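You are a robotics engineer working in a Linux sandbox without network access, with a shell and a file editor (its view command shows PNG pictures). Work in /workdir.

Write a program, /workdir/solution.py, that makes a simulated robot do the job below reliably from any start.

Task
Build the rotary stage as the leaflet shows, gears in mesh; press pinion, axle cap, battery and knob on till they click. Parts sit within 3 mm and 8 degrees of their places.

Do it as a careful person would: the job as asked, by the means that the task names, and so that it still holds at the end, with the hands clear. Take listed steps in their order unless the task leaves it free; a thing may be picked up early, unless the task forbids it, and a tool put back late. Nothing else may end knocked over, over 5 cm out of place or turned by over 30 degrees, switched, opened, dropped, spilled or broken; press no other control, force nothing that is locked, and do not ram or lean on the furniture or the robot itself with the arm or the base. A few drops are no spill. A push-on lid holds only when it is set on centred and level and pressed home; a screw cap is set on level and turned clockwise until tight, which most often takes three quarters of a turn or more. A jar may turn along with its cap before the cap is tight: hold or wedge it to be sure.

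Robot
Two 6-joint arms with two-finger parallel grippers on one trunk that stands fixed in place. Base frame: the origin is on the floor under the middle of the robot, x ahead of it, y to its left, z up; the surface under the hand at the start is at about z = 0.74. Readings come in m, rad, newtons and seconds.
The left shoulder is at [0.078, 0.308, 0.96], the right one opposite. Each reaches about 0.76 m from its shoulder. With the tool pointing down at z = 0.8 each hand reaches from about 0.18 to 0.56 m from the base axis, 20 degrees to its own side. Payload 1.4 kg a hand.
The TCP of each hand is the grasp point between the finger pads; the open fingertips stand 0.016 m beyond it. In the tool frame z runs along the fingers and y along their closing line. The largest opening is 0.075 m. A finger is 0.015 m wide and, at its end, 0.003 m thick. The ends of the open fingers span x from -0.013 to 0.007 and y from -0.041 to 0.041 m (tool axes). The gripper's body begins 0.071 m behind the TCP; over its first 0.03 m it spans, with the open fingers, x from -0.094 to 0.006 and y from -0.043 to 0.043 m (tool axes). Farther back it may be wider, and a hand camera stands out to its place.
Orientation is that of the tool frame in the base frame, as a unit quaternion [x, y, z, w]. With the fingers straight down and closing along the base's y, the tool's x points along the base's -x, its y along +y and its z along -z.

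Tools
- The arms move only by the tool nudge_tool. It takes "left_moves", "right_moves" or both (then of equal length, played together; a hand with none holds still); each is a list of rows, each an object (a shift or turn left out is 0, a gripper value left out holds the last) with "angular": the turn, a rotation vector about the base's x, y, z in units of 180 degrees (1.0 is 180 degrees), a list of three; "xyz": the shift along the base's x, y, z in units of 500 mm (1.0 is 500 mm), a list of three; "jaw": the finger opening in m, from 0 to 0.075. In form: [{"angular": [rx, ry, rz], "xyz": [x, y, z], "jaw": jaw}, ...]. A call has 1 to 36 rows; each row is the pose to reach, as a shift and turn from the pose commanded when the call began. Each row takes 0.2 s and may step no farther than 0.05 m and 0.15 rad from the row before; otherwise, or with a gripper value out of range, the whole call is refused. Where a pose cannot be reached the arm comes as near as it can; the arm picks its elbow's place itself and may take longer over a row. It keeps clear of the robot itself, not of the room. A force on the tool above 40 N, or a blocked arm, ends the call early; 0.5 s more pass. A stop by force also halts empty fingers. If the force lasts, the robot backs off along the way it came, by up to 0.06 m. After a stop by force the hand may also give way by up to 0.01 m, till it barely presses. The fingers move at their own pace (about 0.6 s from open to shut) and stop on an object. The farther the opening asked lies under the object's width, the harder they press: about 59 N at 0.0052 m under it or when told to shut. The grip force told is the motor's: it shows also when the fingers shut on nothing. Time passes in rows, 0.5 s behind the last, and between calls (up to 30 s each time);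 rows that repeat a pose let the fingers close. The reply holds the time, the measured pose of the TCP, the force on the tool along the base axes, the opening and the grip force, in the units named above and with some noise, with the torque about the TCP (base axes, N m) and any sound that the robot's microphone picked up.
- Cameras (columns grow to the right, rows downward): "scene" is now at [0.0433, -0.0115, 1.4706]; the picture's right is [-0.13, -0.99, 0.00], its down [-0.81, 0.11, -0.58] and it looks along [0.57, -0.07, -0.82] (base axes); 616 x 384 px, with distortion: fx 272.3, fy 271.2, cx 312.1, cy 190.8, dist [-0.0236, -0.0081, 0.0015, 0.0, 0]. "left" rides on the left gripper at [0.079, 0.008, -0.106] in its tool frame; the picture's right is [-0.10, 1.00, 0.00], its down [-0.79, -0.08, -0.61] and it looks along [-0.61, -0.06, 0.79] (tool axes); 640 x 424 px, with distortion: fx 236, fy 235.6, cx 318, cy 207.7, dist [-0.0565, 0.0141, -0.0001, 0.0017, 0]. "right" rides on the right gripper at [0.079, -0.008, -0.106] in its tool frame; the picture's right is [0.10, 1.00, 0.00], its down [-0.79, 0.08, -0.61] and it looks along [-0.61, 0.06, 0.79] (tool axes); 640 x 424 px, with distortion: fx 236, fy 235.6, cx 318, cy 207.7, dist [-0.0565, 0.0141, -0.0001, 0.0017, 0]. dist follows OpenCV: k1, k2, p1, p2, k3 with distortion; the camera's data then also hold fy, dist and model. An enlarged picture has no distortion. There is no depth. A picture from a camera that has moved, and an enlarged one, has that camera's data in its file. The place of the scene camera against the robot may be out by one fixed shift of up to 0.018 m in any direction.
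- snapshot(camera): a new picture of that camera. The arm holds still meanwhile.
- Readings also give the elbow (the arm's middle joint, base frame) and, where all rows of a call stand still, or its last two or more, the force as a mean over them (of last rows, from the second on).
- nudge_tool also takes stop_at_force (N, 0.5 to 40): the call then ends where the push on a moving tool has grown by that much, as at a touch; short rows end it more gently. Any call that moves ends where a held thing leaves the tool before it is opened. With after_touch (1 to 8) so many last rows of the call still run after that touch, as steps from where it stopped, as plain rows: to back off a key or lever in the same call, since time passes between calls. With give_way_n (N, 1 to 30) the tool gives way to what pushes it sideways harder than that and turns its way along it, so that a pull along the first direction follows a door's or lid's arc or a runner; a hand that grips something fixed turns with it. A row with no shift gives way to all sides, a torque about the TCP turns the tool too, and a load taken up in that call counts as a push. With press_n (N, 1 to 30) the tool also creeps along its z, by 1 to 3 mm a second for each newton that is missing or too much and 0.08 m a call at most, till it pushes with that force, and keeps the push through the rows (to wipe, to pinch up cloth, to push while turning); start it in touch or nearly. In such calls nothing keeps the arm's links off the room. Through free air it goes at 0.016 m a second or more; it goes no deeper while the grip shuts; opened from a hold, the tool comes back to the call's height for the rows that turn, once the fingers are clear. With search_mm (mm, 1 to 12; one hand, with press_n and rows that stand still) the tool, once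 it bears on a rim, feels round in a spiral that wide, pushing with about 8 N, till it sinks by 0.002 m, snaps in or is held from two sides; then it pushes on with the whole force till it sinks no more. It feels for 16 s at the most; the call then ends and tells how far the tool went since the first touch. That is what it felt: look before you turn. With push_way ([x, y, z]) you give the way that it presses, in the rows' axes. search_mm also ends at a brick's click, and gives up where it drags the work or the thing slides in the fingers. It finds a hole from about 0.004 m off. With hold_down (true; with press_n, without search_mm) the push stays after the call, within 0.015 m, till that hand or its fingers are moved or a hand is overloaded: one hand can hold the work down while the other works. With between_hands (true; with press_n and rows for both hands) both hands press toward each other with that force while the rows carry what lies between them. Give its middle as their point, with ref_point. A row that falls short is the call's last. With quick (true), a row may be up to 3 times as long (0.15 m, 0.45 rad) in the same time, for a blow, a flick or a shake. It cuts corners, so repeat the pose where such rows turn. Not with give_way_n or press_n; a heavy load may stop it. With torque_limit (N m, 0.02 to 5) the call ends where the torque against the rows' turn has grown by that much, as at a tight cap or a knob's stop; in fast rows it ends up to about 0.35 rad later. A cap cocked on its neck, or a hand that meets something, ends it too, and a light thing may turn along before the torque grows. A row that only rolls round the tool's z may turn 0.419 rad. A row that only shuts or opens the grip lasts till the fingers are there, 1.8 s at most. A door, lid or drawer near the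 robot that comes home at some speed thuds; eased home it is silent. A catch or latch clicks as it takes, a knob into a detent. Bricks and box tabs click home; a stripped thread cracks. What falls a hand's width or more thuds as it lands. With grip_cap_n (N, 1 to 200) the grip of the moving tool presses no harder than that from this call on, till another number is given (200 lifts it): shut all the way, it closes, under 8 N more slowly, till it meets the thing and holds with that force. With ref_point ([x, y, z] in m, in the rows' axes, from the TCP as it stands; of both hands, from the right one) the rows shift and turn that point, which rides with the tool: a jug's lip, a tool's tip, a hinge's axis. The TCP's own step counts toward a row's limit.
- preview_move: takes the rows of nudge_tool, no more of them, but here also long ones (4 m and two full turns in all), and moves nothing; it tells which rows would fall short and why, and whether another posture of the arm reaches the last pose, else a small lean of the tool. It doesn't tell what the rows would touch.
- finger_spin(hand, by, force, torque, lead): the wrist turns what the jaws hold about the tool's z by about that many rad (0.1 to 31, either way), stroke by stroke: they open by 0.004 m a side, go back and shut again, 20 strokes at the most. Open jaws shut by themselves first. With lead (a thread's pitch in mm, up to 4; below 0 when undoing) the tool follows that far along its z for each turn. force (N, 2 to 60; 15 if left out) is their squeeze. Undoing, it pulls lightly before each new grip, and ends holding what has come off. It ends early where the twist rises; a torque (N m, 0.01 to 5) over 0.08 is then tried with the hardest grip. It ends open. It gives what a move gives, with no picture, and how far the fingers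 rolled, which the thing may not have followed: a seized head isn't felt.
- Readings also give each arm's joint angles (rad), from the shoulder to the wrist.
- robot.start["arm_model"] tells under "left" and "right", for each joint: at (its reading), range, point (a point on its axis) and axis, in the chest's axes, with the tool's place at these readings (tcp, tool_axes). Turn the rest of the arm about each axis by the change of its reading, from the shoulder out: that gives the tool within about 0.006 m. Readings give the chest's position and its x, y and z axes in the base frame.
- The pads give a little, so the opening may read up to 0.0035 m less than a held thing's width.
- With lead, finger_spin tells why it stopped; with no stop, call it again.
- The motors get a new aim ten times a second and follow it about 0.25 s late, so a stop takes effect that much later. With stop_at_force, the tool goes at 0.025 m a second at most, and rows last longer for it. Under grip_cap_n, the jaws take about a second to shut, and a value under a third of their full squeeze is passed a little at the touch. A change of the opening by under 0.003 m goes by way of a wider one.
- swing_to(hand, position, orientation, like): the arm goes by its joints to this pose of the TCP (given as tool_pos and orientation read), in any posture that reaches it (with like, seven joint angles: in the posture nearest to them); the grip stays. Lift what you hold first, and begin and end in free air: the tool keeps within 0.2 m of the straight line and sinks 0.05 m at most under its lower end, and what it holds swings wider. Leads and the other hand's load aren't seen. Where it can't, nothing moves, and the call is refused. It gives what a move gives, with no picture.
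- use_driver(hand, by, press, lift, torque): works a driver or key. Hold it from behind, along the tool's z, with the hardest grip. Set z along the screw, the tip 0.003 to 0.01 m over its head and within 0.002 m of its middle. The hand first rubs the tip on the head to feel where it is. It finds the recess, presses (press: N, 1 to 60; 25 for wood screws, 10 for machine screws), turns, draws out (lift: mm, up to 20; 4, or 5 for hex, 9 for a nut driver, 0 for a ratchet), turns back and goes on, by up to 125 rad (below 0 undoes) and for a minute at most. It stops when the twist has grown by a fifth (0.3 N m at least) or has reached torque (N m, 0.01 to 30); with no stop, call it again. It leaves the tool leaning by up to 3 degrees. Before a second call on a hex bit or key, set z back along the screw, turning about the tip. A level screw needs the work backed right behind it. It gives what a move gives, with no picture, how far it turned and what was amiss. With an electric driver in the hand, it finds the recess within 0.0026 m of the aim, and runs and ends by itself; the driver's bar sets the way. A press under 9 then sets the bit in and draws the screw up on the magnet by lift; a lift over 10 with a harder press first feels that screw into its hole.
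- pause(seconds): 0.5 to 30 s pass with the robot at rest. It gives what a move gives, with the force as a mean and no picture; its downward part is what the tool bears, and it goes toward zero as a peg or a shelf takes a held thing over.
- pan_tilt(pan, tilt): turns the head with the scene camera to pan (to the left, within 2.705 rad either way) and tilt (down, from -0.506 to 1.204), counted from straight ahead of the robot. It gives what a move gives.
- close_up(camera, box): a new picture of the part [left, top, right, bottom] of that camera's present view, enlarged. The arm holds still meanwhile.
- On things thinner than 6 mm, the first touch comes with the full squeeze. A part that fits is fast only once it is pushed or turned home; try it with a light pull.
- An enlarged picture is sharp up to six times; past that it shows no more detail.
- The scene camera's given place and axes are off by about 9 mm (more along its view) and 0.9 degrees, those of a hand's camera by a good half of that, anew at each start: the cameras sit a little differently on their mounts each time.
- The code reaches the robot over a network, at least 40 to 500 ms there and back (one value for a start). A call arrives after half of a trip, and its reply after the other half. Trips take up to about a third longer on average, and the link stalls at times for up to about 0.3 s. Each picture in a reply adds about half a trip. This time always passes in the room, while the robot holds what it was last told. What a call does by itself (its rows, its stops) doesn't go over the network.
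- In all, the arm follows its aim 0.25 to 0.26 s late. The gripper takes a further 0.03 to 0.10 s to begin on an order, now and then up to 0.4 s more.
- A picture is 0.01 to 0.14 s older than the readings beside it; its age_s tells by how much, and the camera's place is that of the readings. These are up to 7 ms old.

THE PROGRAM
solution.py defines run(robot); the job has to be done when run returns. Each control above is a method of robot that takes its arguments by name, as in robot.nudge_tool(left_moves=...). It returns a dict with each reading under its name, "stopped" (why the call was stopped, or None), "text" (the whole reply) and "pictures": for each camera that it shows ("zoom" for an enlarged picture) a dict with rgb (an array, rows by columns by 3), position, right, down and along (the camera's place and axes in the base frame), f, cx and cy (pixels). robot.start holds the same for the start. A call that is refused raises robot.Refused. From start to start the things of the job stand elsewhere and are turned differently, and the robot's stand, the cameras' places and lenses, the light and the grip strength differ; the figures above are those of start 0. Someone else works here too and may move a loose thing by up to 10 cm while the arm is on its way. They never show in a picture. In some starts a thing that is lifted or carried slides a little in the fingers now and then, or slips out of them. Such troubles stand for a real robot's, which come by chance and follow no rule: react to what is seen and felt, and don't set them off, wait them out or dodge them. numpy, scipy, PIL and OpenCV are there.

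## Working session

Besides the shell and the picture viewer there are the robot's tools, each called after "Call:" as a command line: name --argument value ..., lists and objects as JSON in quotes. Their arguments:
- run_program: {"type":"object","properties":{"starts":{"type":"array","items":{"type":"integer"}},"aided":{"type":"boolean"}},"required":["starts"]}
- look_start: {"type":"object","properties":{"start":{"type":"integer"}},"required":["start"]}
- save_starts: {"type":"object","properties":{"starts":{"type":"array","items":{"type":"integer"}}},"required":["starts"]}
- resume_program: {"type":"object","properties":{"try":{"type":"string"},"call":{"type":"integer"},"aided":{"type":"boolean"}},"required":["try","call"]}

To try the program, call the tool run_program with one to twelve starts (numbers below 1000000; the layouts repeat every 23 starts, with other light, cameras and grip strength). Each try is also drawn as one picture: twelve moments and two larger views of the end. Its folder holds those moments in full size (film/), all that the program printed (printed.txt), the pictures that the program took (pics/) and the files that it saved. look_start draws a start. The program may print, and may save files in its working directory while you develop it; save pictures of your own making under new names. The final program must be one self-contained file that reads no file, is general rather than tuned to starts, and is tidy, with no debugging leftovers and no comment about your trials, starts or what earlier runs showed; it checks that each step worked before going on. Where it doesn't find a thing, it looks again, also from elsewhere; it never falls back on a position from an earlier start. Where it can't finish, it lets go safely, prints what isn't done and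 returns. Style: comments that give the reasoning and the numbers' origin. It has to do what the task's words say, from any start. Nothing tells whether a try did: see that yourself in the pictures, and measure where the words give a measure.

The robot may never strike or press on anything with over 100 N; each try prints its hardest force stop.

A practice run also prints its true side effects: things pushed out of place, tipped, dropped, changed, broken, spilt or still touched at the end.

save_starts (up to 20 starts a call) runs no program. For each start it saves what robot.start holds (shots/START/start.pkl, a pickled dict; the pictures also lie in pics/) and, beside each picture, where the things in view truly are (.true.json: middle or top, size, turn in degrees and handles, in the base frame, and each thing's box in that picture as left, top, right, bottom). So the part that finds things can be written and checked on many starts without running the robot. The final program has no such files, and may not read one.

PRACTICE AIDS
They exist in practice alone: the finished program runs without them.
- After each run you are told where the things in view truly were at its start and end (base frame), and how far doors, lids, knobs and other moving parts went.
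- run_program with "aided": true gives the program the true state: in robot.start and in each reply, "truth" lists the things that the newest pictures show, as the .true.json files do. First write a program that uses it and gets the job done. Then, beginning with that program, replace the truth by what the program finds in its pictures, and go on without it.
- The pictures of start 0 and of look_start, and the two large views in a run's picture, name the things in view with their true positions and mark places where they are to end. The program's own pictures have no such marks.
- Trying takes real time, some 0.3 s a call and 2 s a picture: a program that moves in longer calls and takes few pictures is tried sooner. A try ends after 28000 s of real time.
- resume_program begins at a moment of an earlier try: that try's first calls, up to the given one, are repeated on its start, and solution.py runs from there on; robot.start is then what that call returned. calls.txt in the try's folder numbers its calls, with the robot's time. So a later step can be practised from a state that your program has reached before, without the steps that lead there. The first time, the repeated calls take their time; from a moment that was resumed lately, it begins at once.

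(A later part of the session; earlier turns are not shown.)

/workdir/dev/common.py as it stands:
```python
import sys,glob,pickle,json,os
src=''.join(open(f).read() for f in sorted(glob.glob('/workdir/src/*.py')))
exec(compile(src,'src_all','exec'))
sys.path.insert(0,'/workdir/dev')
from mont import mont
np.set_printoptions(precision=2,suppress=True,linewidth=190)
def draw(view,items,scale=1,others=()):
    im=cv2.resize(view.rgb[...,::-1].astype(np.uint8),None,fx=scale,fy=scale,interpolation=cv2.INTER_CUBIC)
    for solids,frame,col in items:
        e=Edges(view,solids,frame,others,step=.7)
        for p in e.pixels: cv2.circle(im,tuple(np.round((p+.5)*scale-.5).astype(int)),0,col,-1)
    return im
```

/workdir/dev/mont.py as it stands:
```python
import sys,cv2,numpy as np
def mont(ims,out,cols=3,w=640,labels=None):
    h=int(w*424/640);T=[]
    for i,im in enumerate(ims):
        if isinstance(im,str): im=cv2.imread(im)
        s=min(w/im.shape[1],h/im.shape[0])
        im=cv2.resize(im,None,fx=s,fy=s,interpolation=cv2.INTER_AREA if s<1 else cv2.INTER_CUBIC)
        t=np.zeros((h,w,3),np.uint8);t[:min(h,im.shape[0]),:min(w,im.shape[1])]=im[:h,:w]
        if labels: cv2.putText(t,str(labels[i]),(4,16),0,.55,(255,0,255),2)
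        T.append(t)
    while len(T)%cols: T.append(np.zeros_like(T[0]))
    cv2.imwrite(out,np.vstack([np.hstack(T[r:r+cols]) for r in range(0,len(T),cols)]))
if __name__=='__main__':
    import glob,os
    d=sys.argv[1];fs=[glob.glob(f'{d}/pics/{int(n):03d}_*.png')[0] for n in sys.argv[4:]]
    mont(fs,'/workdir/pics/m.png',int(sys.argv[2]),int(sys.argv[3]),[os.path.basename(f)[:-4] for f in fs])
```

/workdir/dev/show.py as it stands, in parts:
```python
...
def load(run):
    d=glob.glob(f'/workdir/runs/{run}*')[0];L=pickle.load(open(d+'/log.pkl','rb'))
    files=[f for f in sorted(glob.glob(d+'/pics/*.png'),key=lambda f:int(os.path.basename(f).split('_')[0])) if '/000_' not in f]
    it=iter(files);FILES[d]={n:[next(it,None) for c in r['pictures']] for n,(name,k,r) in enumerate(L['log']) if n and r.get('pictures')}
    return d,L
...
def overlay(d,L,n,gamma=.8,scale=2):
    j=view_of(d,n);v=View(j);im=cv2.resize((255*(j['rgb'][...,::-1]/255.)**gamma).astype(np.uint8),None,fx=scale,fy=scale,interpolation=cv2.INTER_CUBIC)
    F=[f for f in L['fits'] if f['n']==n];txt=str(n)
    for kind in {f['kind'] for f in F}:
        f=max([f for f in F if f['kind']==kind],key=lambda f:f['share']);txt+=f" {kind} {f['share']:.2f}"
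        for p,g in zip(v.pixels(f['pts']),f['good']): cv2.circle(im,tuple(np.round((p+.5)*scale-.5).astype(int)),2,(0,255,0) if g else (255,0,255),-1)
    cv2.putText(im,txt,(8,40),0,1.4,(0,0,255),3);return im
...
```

```bash
cd /workdir; for r in 007_start4 010_start47 010_start50 010_start52; do echo == $r; grep -v "  load" runs/$r/notes.txt | grep -E "tilt [0-9]+ cost|  at |truth-est" | awk '/cost/{cur=$2" "$3" "$4" "$5} {a[NR]=$0} /went since/{print cur; print "   ",substr(a[NR-2],1,95); print "   ",a[NR-1]; print "   ",substr($0,1,200); getline; print "   ",$0}' | grep -v "^$" | head -40; done | cut -c1-200
```

```text
== 007_start4
== 010_start47
motor left tilt 27
    [71]   at [ 0.8  2.3 11.1] turn [ 0.8 -0.1 -0.2] F [-1.4 -1.3 10.8] w 34.9 
    [71]       truth-est [-0.3 -0.1 -1.1] tilt 1 yaw -1.0
    [73]   at [ 0.6  4.8 10.8] turn [ 5.   1.2 -0.4] F [0.  2.3 8.3] w 34.9 the left tool went since the first touch: [0.0003, -0.0004, -0.0006]
    [73]       truth-est [ 0.9 -1.6 -1.8] tilt 6 yaw -1.0
cap right tilt 46
    [191]   at [1.1 3.1 8.6] turn [ 1.8 -0.2 -0.5] F [0.1 3.7 6. ] w 14.9 
    [191]       truth-est [ 0.9  0.8 -0.6] tilt 1 yaw 71.0
    [194]   at [1.7 5.7 8.6] turn [ 5.6  1.6 -3.4] F [-1.  -3.3  8.5] w 14.9 the right tool went since the first touch: [0.0006, -0.0005, -0.0003]
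    [194]       truth-est [ 0.4  0.2 -1.6] tilt 5 yaw 68.0
post left tilt 20
    [393]   at [ 0.7  0.8 10.4] turn [ 11.8 -15.6  -0.7] F [2.  0.1 0.4] w 18.6 
    [393]       truth-est [ 0.2 -0.6 -8.4] tilt 3 yaw 135.0
    [396]   at [1.8 2.1 9. ] turn [ 13.6 -17.   -1. ] F [0.3 0.4 8.7] w 18.6 the left tool went since the first touch: [0.0002, -0.0002, 0.0]
    [396]       truth-est [-0.9 -1.8 -9. ] tilt 3 yaw 135.0
post left tilt 20
    [424]   at [1.3 1.1 9.4] turn [ 10.6 -13.   -0.1] F [ 2.2 -0.5  0.3] w 18.6 
    [424]       truth-est [-0.4 -0.8 -7.4] tilt 3 yaw 136.0
    [427]   at [2.5 2.5 8.2] turn [ 14.1 -16.4  -0.1] F [ 2.3 -0.2 10.1] w 18.6 the left tool went since the first touch: [0.0002, 0.0, -0.0001]
    [427]       truth-est [-1.6 -2.3 -8.2] tilt 3 yaw 137.0
post left tilt 20
    [446]   at [-3.1 -2.4 12.1] turn [-4.7  2.   2.2] F [-4.6  2.7  2. ] w 18.6 
    [446]       truth-est [ 4.   4.7 -2.1] tilt 0 yaw 137.0
    [449]   at [-3.2 -2.5 12.2] turn [-3.7  0.9  2.4] F [-0.8 -0.8  9.2] w 18.6 the left tool went since the first touch: [0.0002, -0.0002, -0.0003]
    [449]       truth-est [ 5.1  5.8 -3.2] tilt 3 yaw 137.0
post left tilt 20
    [488]   at [ 0.9  0.9 10.6] turn [ 13.2 -17.5  -0.8] F [ 4.4 -1.5 -0.2] w 18.6 
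    [488]       truth-est [ 0.  -0.6 -9.6] tilt 3 yaw 137.0
    [490]   at [1.  1.7 9.6] turn [ 14.1 -17.4  -1.1] F [-2.1  0.8  9.5] w 18.6 the left tool went since the first touch: [0.0003, -0.0001, -0.0001]
    [490]       truth-est [-0.1 -1.5 -9.6] tilt 3 yaw 137.0
post left tilt 20
    [509]   at [ 4.   1.8 10.2] turn [ 1.4 -2.  -0.4] F [-0.1 -0.7  3.2] w 18.6 
    [509]       truth-est [-1.1 -0.5 -0.2] tilt 1 yaw 138.0
    [512]   at [ 4.7  3.1 10.3] turn [ 3.6 -3.4 -0.6] F [ 2.  -0.8  7.9] w 18.6 the left tool went since the first touch: [0.0003, -0.0002, -0.0002]
    [512]       truth-est [-0.8 -0.9 -0.3] tilt 2 yaw 138.0
== 010_start50
pinion right tilt 10
    [123]   at [1.2 1.1 9.4] turn [0.1 0.1 0.1] F [ 3.1  0.9 11.5] w 13.7 
    [123]       truth-est [-0.8  0.1 -0.4] tilt 0 yaw -36.0
    [126]   at [0.2 0.  0.9] turn [-0.5  0.1  0.1] F [0.4 0.2 2.2] w 13.7 the right tool went since the first touch: [0.0005, 0.0001, -0.0007] / heard: snap / stopped in row 3 (right hand): it sank an
    [126]       truth-est [ 0.3  0.2 -0.9] tilt 0 yaw -36.0
gear right tilt 10
    [233]   at [ 0.3  0.1 10. ] turn [0.1 0.1 0.1] F [ 0.1 -0.6 -0.4] w 28.9 
    [233]       truth-est [-0.3 -0.1 -1. ] tilt 0 yaw -120.0
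    [235]   at [-0.1  0.1  0.3] turn [ 0.5  0.4 -0.1] F [ 1.6  0.9 10.4] w 28.9 the right tool went since the first touch: [-0.0001, 0.0002, 0.0]
    [235]       truth-est [ 0.1 -0.1 -1.3] tilt 1 yaw -121.0
post right tilt 33
    [362]   at [-1.1 15.4 13. ] turn [35.4  1.8  2.6] F [-0.4 -0.6  0.8] w 18.6 
    [362]       truth-est [  1.  -14.2  -9. ] tilt 3 yaw 138.0
    [365]   at [ 0.1 18.2 15. ] turn [48.5  0.2  0.4] F [-8.5 -2.1  9.5] w 18.6 the right tool went since the first touch: [0.0003, 0.0002, 0.0001]
    [365]       truth-est [ -0.2 -16.9 -15. ] tilt 3 yaw 138.0
post right tilt 33
    [379]   at [-1.   5.8 16.8] turn [31.   0.4  1. ] F [-1.2 -1.4  1.9] w 18.6 
    [379]       truth-est [-0.1 -4.6 -8.8] tilt 3 yaw 136.0
    [382]   at [-0.1 19.2 18.1] turn [54.1 -1.3  0.6] F [-6.8 -3.6  8.5] w 18.6 the right tool went since the first touch: [0.0003, -0.0001, -0.0001]
    [382]       truth-est [ -0.  -17.9 -18.1] tilt 3 yaw 135.0
post right tilt 33
    [396]   at [-1.   5.7 13.3] turn [20.4 -0.4 -0.2] F [-1.6 -0.6  0. ] w 18.6 
    [396]       truth-est [-0.1 -4.4 -5.3] tilt 4 yaw 134.0
    [399]   at [ 0.9 22.8 13.7] turn [48.5 -2.8  0.4] F [-8.3 -5.1  7.5] w 18.6 the right tool went since the first touch: [0.0002, 0.0, 0.0]
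    [399]       truth-est [ -1.  -21.6 -13.7] tilt 4 yaw 133.0
post right tilt 33
    [413]   at [-0.3  6.2 13.9] turn [24.7 -1.3  0.2] F [-3.7 -3.8  0.6] w 18.6 
    [413]       truth-est [-0.8 -4.  -6.9] tilt 4 yaw 133.0
    [416]   at [ 3.  17.6 15.8] turn [47.8 -3.8  0.3] F [-7.8 -2.7  8.7] w 18.6 the right tool went since the first touch: [0.0001, 0.0001, 0.0]
    [416]       truth-est [ -3.1 -16.3 -15.8] tilt 4 yaw 133.0
post right tilt 33
    [430]   at [-0.5  5.9 14.1] turn [24.6 -1.6  0.1] F [-1.8 -1.7  1.3] w 18.6 
    [430]       truth-est [-0.6 -4.6 -6.1] tilt 3 yaw 132.0
    [433]   at [ 1.7 18.  19.7] turn [55.6 -4.7 -0.2] F [-4.3 -0.9  9. ] w 18.6 the right tool went since the first touch: [0.0002, 0.0, 0.0]
    [433]       truth-est [ -1.8 -16.8 -19.7] tilt 3 yaw 132.0
post right tilt 33
    [479]   at [ 0.4  0.2 16. ] turn [-19.1   1.5  -1.3] F [-3.5 -2.5  1.2] w 18.6 
    [479]       truth-est [ -0.5   1.1 -12. ] tilt 3 yaw 132.0
    [482]   at [ -2.4 -19.   27.9] turn [-38.3   9.2  -8.6] F [-2.5  0.8 12.1] w 18.6 the right tool went since the first touch: [-0.0001, -0.0001, -0.0001]
    [482]       truth-est [  2.3  20.3 -27.9] tilt 2 yaw 132.0
== 010_start52
cap right tilt 38
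    [205]   at [-0.3  2.1  8.8] turn [ 0.9 -0.5 -0.1] F [0.3 1.4 6.7] w 14.8 
    [205]       truth-est [ 0.4  0.8 -0.8] tilt 1 yaw 63.0
    [208]   at [0.2 4.4 8.7] turn [ 4.8  0.  -2.3] F [-0.3 -3.3  7.1] w 14.8 the right tool went since the first touch: [0.0008, -0.0003, -0.0005]
    [208]       truth-est [ 0.9  0.5 -1.7] tilt 4 yaw 61.0
cap right tilt 38
    [227]   at [0.4 1.4 8.7] turn [ 0.9 -0.8  0.4] F [-3.9 -3.4  6.5] w 14.8 
    [227]       truth-est [ 0.6  1.5 -0.7] tilt 1 yaw 64.0
    [230]   at [0.7 3.9 8.7] turn [ 4.7  0.1 -1.6] F [-2.1 -3.4  8.3] w 14.8 the right tool went since the first touch: [0.0008, -0.0003, -0.0005]
    [230]       truth-est [ 0.4  0.  -1.7] tilt 4 yaw 61.0
post left tilt 20
    [335]   at [ 1.   1.9 10. ] turn [ 0.2 -0.2  0.1] F [-3.1  1.1  2. ] w 18.6 
    [335]       truth-est [-0.1  0.4 -1. ] tilt 3 yaw 83.0
    [338]   at [-0.1  1.2 11.1] turn [ 20.9 -11.7  -0.6] F [-7.2  5.1  7.9] w 18.6 the left tool went since the first touch: [0.0, -0.0003, 0.0001]
    [338]       truth-est [  1.    0.1 -11.1] tilt 3 yaw 82.0
post left tilt 20
    [411]   at [ 2.   5.7 10.3] turn [ 1.5 -0.  -0.1] F [-5.6  2.8  2.9] w 18.6 
    [411]       truth-est [-0.1 -0.4 -0.3] tilt 2 yaw 82.0
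    [413]   at [ 3.4  7.2 10. ] turn [ 3.6 -2.1 -0.8] F [ 3.7 -2.  10.3] w 18.6 the left tool went since the first touch: [0.0003, -0.0001, -0.0005]
    [413]       truth-est [-0.5 -2.  -0. ] tilt 2 yaw 82.0
post left tilt 20
    [438]   at [ 1.7  3.2 10.9] turn [ 0.8 -0.3  0.1] F [-5.2  1.7  2.9] w 18.6 
    [438]       truth-est [ 0.2  0.1 -0.9] tilt 3 yaw 82.0
    [440]   at [ 3.1  5.3 10.4] turn [ 3.7 -2.2 -0.3] F [-3.2  2.   6.8] w 18.6 the left tool went since the first touch: [0.0003, -0.0001, -0.0006]
    [440]       truth-est [-0.2 -1.  -0.4] tilt 0 yaw 82.0
post left tilt 20
    [507]   at [-1.2  0.1  9.7] turn [0.2 0.2 0.1] F [ 2.1 -1.7  6.6] w 18.6 
    [507]       truth-est [ 0.1  0.2 -0.7] tilt 2 yaw 82.0
    [510]   at [ 4.6  7.5 -2.8] turn [ 3.1 -2.1 -0. ] F [-4.3  1.6  0.7] w 18.6 the left tool went since the first touch: [0.0006, -0.0012, -0.0094] / stopped in row 3 (left hand): it sank and bears a
    [510]       truth-est [-4.7 -6.3  2.8] tilt 2 yaw 82.0
post left tilt 20
    [534]   at [ 1.4  2.7 10.7] turn [ 0.7 -0.4 -0. ] F [-0.7  0.4  3.9] w 18.6 
    [534]       truth-est [ 0.5  0.6 -0.7] tilt 3 yaw 82.0
    [536]   at [ 2.5  4.5 10.4] turn [ 3.1 -2.2 -0.8] F [-3.4  1.3  8.9] w 18.6 the left tool went since the first touch: [0.0004, 0.0, -0.0005]
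    [536]       truth-est [-0.6 -1.3 -0.4] tilt 1 yaw 82.0
post left tilt 20
    [551]   at [ 2.7  2.2 10.4] turn [ 1.  -0.7 -0.3] F [-7.3  2.6  3. ] w 18.6 
    [551]       truth-est [ 0.2  0.1 -0.4] tilt 2 yaw 82.0
    [553]   at [ 3.8  3.7 10. ] turn [ 3.  -2.2 -0.5] F [-1.9  1.5  8.5] w 18.6 the left tool went since the first touch: [0.0002, -0.0002, -0.0004]
    [553]       truth-est [-0.9 -1.4 -0. ] tilt 1 yaw 82.0
```

```bash
cd /workdir; python3 - <<'E'
import json,glob
for s in (0,10):
    f=glob.glob(f'shots/{s}/pics/*scene.true.json')[0]
    T=json.load(open(f))
    T=T if isinstance(T,list) else T.get('things',T)
    for t in T: 
        if s==0 or 'platter' in t['name'] or 'base' in t['name']: print({k:v for k,v in t.items() if k!='box'})
    print()
E
cat dev/plan_test.py
```

```text
{'name': 'roller post', 'centre': [0.63, 0.14, 0.764], 'size': [0.02, 0.02, 0.048], 'yaw': -64.0, 'tilt': 0, 'foot_top_z': [0.74, 0.788]}
{'name': 'roller post', 'centre': [0.622, 0.21, 0.764], 'size': [0.02, 0.02, 0.048], 'yaw': -38.0, 'tilt': 0, 'foot_top_z': [0.74, 0.788]}
{'name': 'roller post', 'centre': [0.418, 0.05, 0.764], 'size': [0.02, 0.02, 0.048], 'yaw': 88.0, 'tilt': 0, 'foot_top_z': [0.74, 0.788]}
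{'name': 'brass bush', 'centre': [0.471, 0.072, 0.752], 'size': [0.018, 0.018, 0.024], 'yaw': -160.0, 'tilt': 0, 'foot_top_z': [0.74, 0.764]}
{'name': 'gear motor', 'centre': [0.645, -0.221, 0.756], 'size': [0.036, 0.026, 0.033], 'yaw': 33.0, 'tilt': 0, 'foot_top_z': [0.74, 0.773]}
{'name': 'yellow idler gear', 'centre': [0.42, -0.473, 0.745], 'size': [0.04, 0.04, 0.01], 'yaw': -40.0, 'tilt': 0, 'foot_top_z': [0.74, 0.75]}
{'name': 'blue drive gear', 'centre': [0.373, -0.362, 0.752], 'size': [0.077, 0.077, 0.024], 'yaw': -147.0, 'tilt': 0, 'foot_top_z': [0.74, 0.764]}
{'name': 'stage platter', 'centre': [0.718, 0.006, 0.759], 'size': [0.17, 0.17, 0.017], 'yaw': -111.0, 'tilt': 0, 'foot_top_z': [0.751, 0.768]}
{'name': 'red pinion', 'centre': [0.352, -0.252, 0.749], 'size': [0.035, 0.035, 0.018], 'yaw': -120.0, 'tilt': 0, 'foot_top_z': [0.74, 0.758]}
{'name': 'axle cap', 'centre': [0.274, -0.094, 0.746], 'size': [0.016, 0.016, 0.012], 'yaw': -44.0, 'tilt': 0, 'foot_top_z': [0.74, 0.752]}
{'name': 'stage battery', 'centre': [0.255, -0.32, 0.752], 'size': [0.075, 0.021, 0.024], 'yaw': -20.0, 'tilt': 0, 'foot_top_z': [0.74, 0.764]}
{'name': 'speed knob', 'centre': [0.233, -0.182, 0.748], 'size': [0.021, 0.021, 0.017], 'yaw': -50.0, 'tilt': 0, 'foot_top_z': [0.74, 0.757]}
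{'name': 'stage base', 'centre': [0.469, -0.122, 0.767], 'size': [0.2, 0.2, 0.054], 'yaw': -135.0, 'tilt': 0, 'foot_top_z': [0.74, 0.794]}
{'name': 'rotary stage leaflet', 'centre': [0.709, -0.389, 0.873], 'size': [0.42, 0.193, 0.265], 'yaw': -134.0, 'tilt': 0, 'foot_top_z': [0.74, 1.005]}

{'name': 'stage platter', 'centre': [0.751, 0.025, 0.759], 'size': [0.17, 0.17, 0.017], 'yaw': -126.0, 'tilt': 0, 'foot_top_z': [0.751, 0.768]}
{'name': 'stage base', 'centre': [0.539, -0.122, 0.767], 'size': [0.2, 0.2, 0.054], 'yaw': -135.0, 'tilt': 0, 'foot_top_z': [0.74, 0.794]}

from common import *
import time
NAMES={'roller post':'post','brass bush':'bush','gear motor':'motor','yellow idler gear':'idler','blue drive gear':'gear','stage platter':'platter','red pinion':'pinion','axle cap':'cap','stage battery':'battery','speed knob':'knob'}
class R: pass
def world(s):
    r=R();r.start=pickle.load(open(f'../shots/{s}/start.pkl','rb'));T=json.load(open(f'../shots/{s}/pics/000_scene.true.json'))['things']
    b=[t for t in T if t['name']=='stage base'][0];W=inverse(upright(b['centre'][0]*1e3,b['centre'][1]*1e3,752,b['yaw']))
    link=Link(r);hands=[Hand(link,s) for s in SHOULDERS]
    for h in hands: h.stand(W)
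    parts=[Part(KINDS[NAMES[t['name']]],W@upright(t['centre'][0]*1e3,t['centre'][1]*1e3,760 if 'platter' in t['name'] else 740,t['yaw'])) for t in T if t['name'] in NAMES]
    return hands,parts,W
if __name__=='__main__':
  for s in map(int,sys.argv[1:]):
    hands,parts,W=world(s);out=[];t0=time.time()
    for name,seat in STEPS:
        c=[p for p in parts if p.kind.name==name and not p.seated]
        if not c: out.append(name+' ?');continue
        p=c[0];things=[(BASE,np.eye(4))]+[(q.kind.solids,q.frame) for q in parts if q is not p]
        txt=name
        for k in range(2):
            m=Planner(hands,p.kind,things).first_move(p.frame,seat,[(REST,p.frame)] if name=='platter' else ())
            txt+=f' {m.hand.side[0]}{180-lean(m.grip):.0f}:{min(m.cost,99):.1f}';p.frame=m.goal
            if m.goal[2,3]>TABLE: break
        p.seated=True;out.append(txt)
    print(s,f'{time.time()-t0:.0f}s',' | '.join(out))
```

```bash
cd /workdir; for r in 47 50 52 54; do awk '/cost/{cur=$2" "$5} /  load/{ if(cur!=last){print cur, $0; last=cur}}' runs/010_start$r/notes.txt | head -8; done; grep -n "load" runs/010_start52/notes.txt | head -12
```

```text
bush 33 [26]   load 1.00 slid [ 0.1 -0.2 -0.8] turn [-0.4 -0.1  0.2]
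motor 27 [64]   load 0.93 slid [ 0.3 -0.  -0.2] turn [-0.2  1.2 -0.5]
pinion 20 [117]   load 0.92 slid [ 0.1 -0.2  0.1] turn [ 1.  -0.8  0.1]
idler 27 [148]   load 0.96 slid [-0.7  0.1  0.5] turn [ 0.4 -0.7 -0.3]
cap 46 [181]   load 1.00 slid [ 0.7 -0.   0.2] turn [ 0.2 -0.6 -0.1]
gear 27 [236]   load 0.98 slid [ 0.6  0.  -0.1] turn [0.2 0.2 0.2]
post 20 [270]   load 1.00 slid [-0.5 -0.2 -0.4] turn [ 0.1 -1.7  0. ]
bush 20 [27]   load 0.55 slid [10.9  0.5  9.8] turn [-0.3 30.8  1.7]
motor 27 [76]   load 0.93 slid [-0.2  0.   0.5] turn [-0.   0.1 -0. ]
pinion 10 [106]   load 0.93 slid [2.2 0.  0.3] turn [ 0.2 -0.5  0.4]
idler 33 [147]   load 0.93 slid [-0.1  0.   0.3] turn [ 0.5 -0.1 -0. ]
cap 10 [183]   load 1.00 slid [-0.4  0.   0.4] turn [-0.1 -0.1  0. ]
gear 10 [222]   load 0.95 slid [ 2.5 -0.2 -0.1] turn [ 0.6 -0.2  3. ]
post 33 [262]   load 1.00 slid [-2.1  0.1 -1.3] turn [-0.1 -1.6  0.1]
bush 10 [30]   load 0.66 slid [0.1 0.2 1.7] turn [-1.1  7.3  0.3]
motor 27 [95]   load 0.95 slid [-0.8 -0.2  0.4] turn [ 0.5  0.7 -0.5]
pinion 10 [128]   load 0.94 slid [0.5 0.2 0.3] turn [ 0.1 -0.1  1.7]
idler 20 [161]   load 0.95 slid [1.  0.1 0.2] turn [-0.1 -0.  -0.1]
cap 38 [197]   load 1.00 slid [-0.7 -0.1  0.1] turn [ 0.2 -0.2 -0.2]
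gear 20 [278]   load 0.98 slid [-2.1  0.   0.1] turn [ 0.5 -0.1  1.7]
post 20 [316]   load 1.00 slid [-0.3 -0.1  0.7] turn [ 0.3 -1.3 -0.1]
bush 10 [25]   load 0.75 slid [-0.9 -0.1  2. ] turn [-0.3  8.6  0.9]
motor 33 [67]   load 0.91 slid [ 0.9 -0.2 -2.2] turn [ 0.5  0.1 -0.3]
26:[30]   load 0.66 slid [0.1 0.2 1.7] turn [-1.1  7.3  0.3]
27:[32]   load 0.68 slid [-0.  -0.   0.3] turn [-0.3  1.   0.2]
30:[35]   load 0.93 slid [ 0.1  0.  -1.8] turn [ 1.3 -7.9 -0.3]
35:[40]   load 0.69 slid [-0.2 -0.1  1.7] turn [-1.1  7.1  0.3]
38:[43]   load 0.99 slid [ 0.2  0.1 -1.8] turn [ 1.3 -7.5 -0.2]
47:[49]   load 0.82 slid [ 0.5  0.  -0.4] turn [ 0.  1. -0.]
48:[51]   load 0.67 slid [-0.2 -0.   1.6] turn [-0.9  6.4  0.3]
51:[54]   load 0.99 slid [ 0.1  0.  -1.4] turn [ 0.8 -6.2 -0.2]
62:[65]   load 0.67 slid [ 0.1 -0.  -0.2] turn [ 0.4 -0.4 -0.1]
75:[95]   load 0.95 slid [-0.8 -0.2  0.4] turn [ 0.5  0.7 -0.5]
97:[128]   load 0.94 slid [0.5 0.2 0.3] turn [ 0.1 -0.1  1.7]
98:[130]   load 0.94 slid [-0. -0.  0.] turn [ 0. -0. -0.]
```

```bash
cd /workdir/dev; cat > t3.py <<'E'
from show import *
ims=[]
for run,n in (('010_start50',27),('010_start52',30),('010_start52',35),('010_start54',25),('010_start47',26),('010_start47',44)):
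    d,L=load(run);ims.append(overlay(d,L,n))
mont(ims,'/workdir/pics/m.png',3,600)
E
python3 t3.py
```

```text
(no output)
```

View /workdir/pics/m.png

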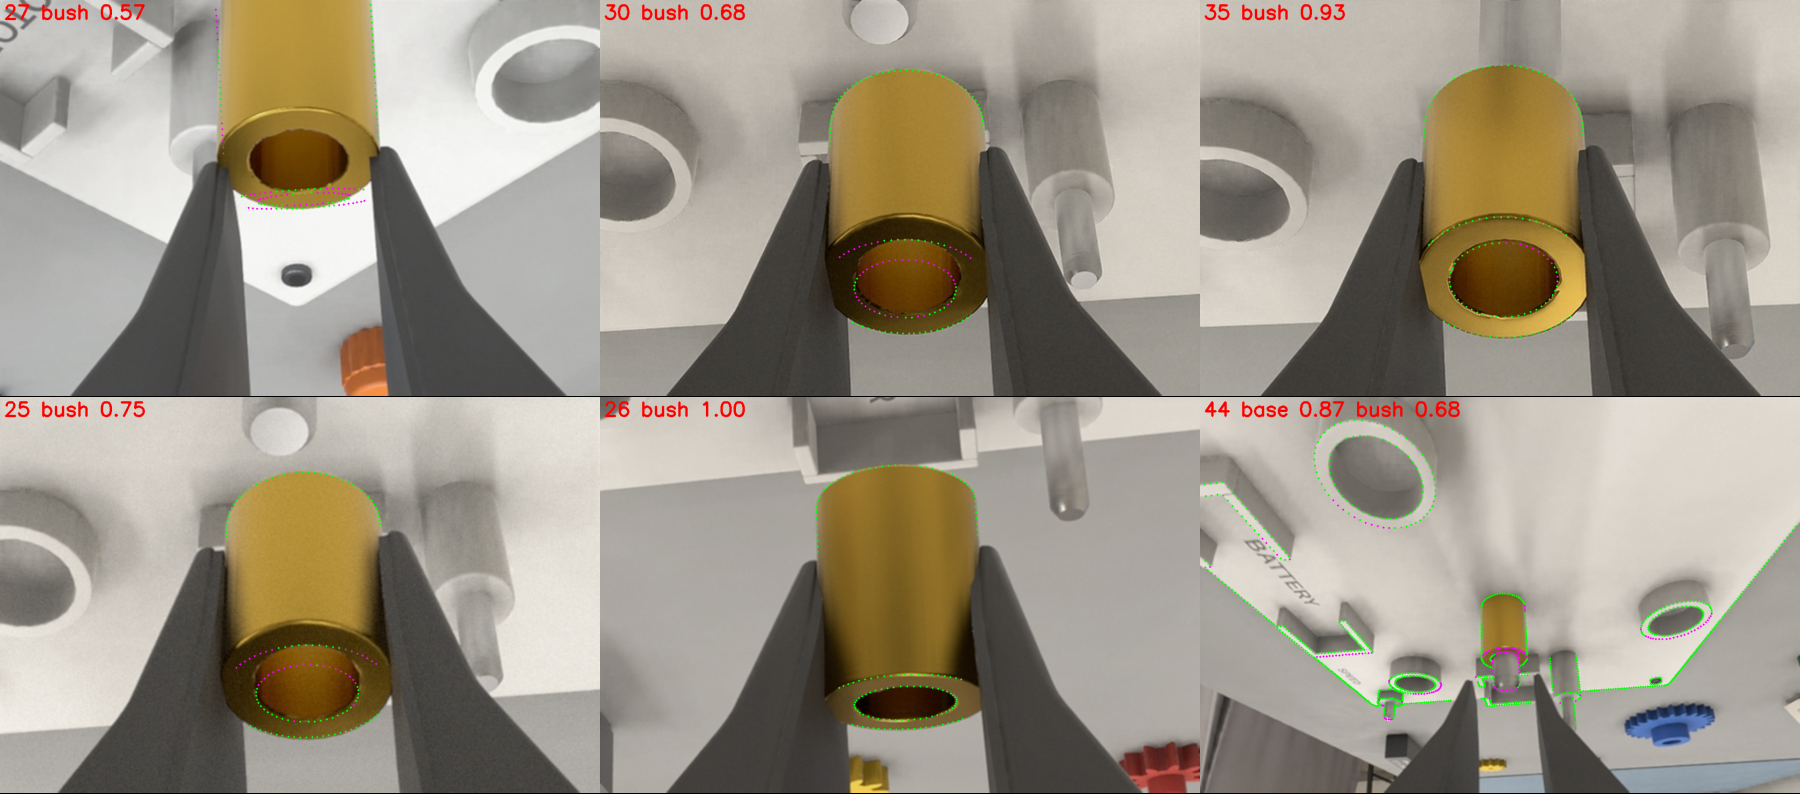

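```bash
cd /workdir; awk -F'[][]' '($2>=17 && $2<=70)' runs/010_start50/notes.txt | cut -c1-150; cat > dev/t3.py <<'E'
from common import *
L=pickle.load(open('/workdir/runs/010_start50/log.pkl','rb'))
for n in list(range(20,28)):
    name,k,r=L['log'][n]
    rows=k.get('left_moves') or k.get('right_moves') or [{}]
    s='left' if 'left_moves' in k else 'right'
    print(n,name,s,len(rows),np.round(np.array(rows[-1].get('xyz',[0]))*500,1),r.get(s+'_tool_pos'),r.get(s+'_grip_width'),r.get('t'))
E
cd dev; python3 t3.py
```

```text
[18]   locate bush 0.97 moved [1.1 4.3 1.4] yaw -0.0
[18] bush left tilt 20 cost 0.8 goal [0. 0. 0.] angles [ 16.9  40.6  86.7  56.4 -22.  -95.1]
[20]   locate bush 0.97 moved [-0.7 -0.4  0.9] yaw 0.0
[20]   miss [ -1.    0.2 -19.3] push 0.7
[22]   locate bush 0.99 moved [-1.  -0.6  0.3] yaw 0.0
[22]   miss [-1.3  0.5  0.8] push 1.4
[23]   gripped 16.0 54.7
[27]   load 0.55 slid [10.9  0.5  9.8] turn [-0.3 30.8  1.7]
[29]   load 0.96 slid [-3.   0.2  4.1] turn [ -0.6 -29.7  -0.4]
[29]   at [-1.4 -1.  46.6] turn [ 0.2  1.7 -1.1] F [ 0.1 -0.5  1.4] w 15.6 
[29]       truth-est [-0.6 -1.   0.4] tilt 2 yaw -108.0
[32]   load 0.96 slid [-0.1 -0.   0.3] turn [0.  0.1 0.1]
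[32]   at [-2.   0.9 39.6] turn [-0.   0.8 -0. ] F [ 7.9 -6.4 -0.8] w 15.6 
[32]       truth-est [-1.  -0.9  0.4] tilt 1 yaw -107.0
[35]   load 0.96 slid [-0. -0.  0.] turn [0.  0.  0.1]
[35]   at [-1.1  0.9 38.9] turn [ 0.1  0.4 -0.1] F [ 5.4 -3.8 -0.5] w 15.6 
[35]       truth-est [-0.9 -0.9  1.1] tilt 0 yaw -107.0
[38]   load 0.96 slid [ 0.1 -0.  -0.1] turn [0.1 0.  0.1]
[38]   at [ 1.4  1.5 41.4] turn [ 0.1 -0.2  0.1] F [-2.4  2.9 -0.1] w 15.6 
[38]       truth-est [-1.4 -0.5  0.6] tilt 0 yaw -107.0
[41]   load 0.96 slid [-0.  0.  0.] turn [ 0.  -0.   0.1]
[41]   at [ 1.4  1.2 39.4] turn [ 0.1 -0.3 -0. ] F [-5.6  3.5 -0.8] w 15.6 
[41]       truth-est [-1.4 -1.2  0.6] tilt 0 yaw -107.0
[44]   load 0.97 slid [-0. -0.  0.] turn [0.  0.1 0. ]
[44]   at [ 1.   1.  33.1] turn [-0.  -0.1 -0.1] F [0.  0.5 0.6] w 15.6 
[44]       truth-est [-1.  -1.   0.9] tilt 0 yaw -107.0
[47]   load 0.73 slid [ 0.1 -0.  -0.2] turn [ 0.1 -0.2  0.1]
[47]   at [ 1.2  1.3 -0.8] turn [ 0.1 -0.3 -0.1] F [-1.6  0.4  5.3] w 15.6 
[47]       truth-est [-1.2 -1.3  0.8] tilt 0 yaw -107.0
[51]   inspect bush 0.71 98.0 [0.6 0.6 0.1] [ 0.6 -0.5 -0. ]
[51]       truth-est [0. 0. 0.] tilt 0 yaw -107.0
[66] right taught [  2.7 -13.4  -9.   -0.4   0.4   0.2  -1.8  -1.1   0.8   0.    0.1   0.2   0.    0.    0.   -0.2  -0.4  -0. ] mount [-2.5  2.4 -0.2]
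[68]   locate motor 0.83 moved [-1.3 -4.4  9.5] yaw 35.2
[68] motor right tilt 27 cost 0.3 goal [62.5 -2.2  0. ] angles [ 30.1  13.6 133.1   6.4   3.6   4.2]
[70]   locate motor 0.84 moved [-1.6  0.  -0.4] yaw 35.4
[70]   miss [ -1.1   0.5 -24. ] push 0.3
20 close_up right 1 [0] None None None
21 nudge_tool left 5 [  0.6   1.1 -19.3] [0.4278, 0.3899, 0.7626] 0.0319 47.5
22 close_up right 1 [0] None None None
23 nudge_tool left 2 [0. 0. 0.] [0.428, 0.39, 0.7621] 0.016 50.1
24 nudge_tool left 4 [-0.5 -0.2 25. ] [0.4277, 0.3886, 0.7844] 0.016 51.7
25 nudge_tool left 20 [  79.1 -305.5   79.2] [0.5061, 0.0835, 0.8652] 0.0156 56.6
26 nudge_tool left 9 [ -37.  -131.   -30.9] [0.4693, -0.0476, 0.8368] 0.0156 59.3
27 close_up right 1 [0] None None None
```

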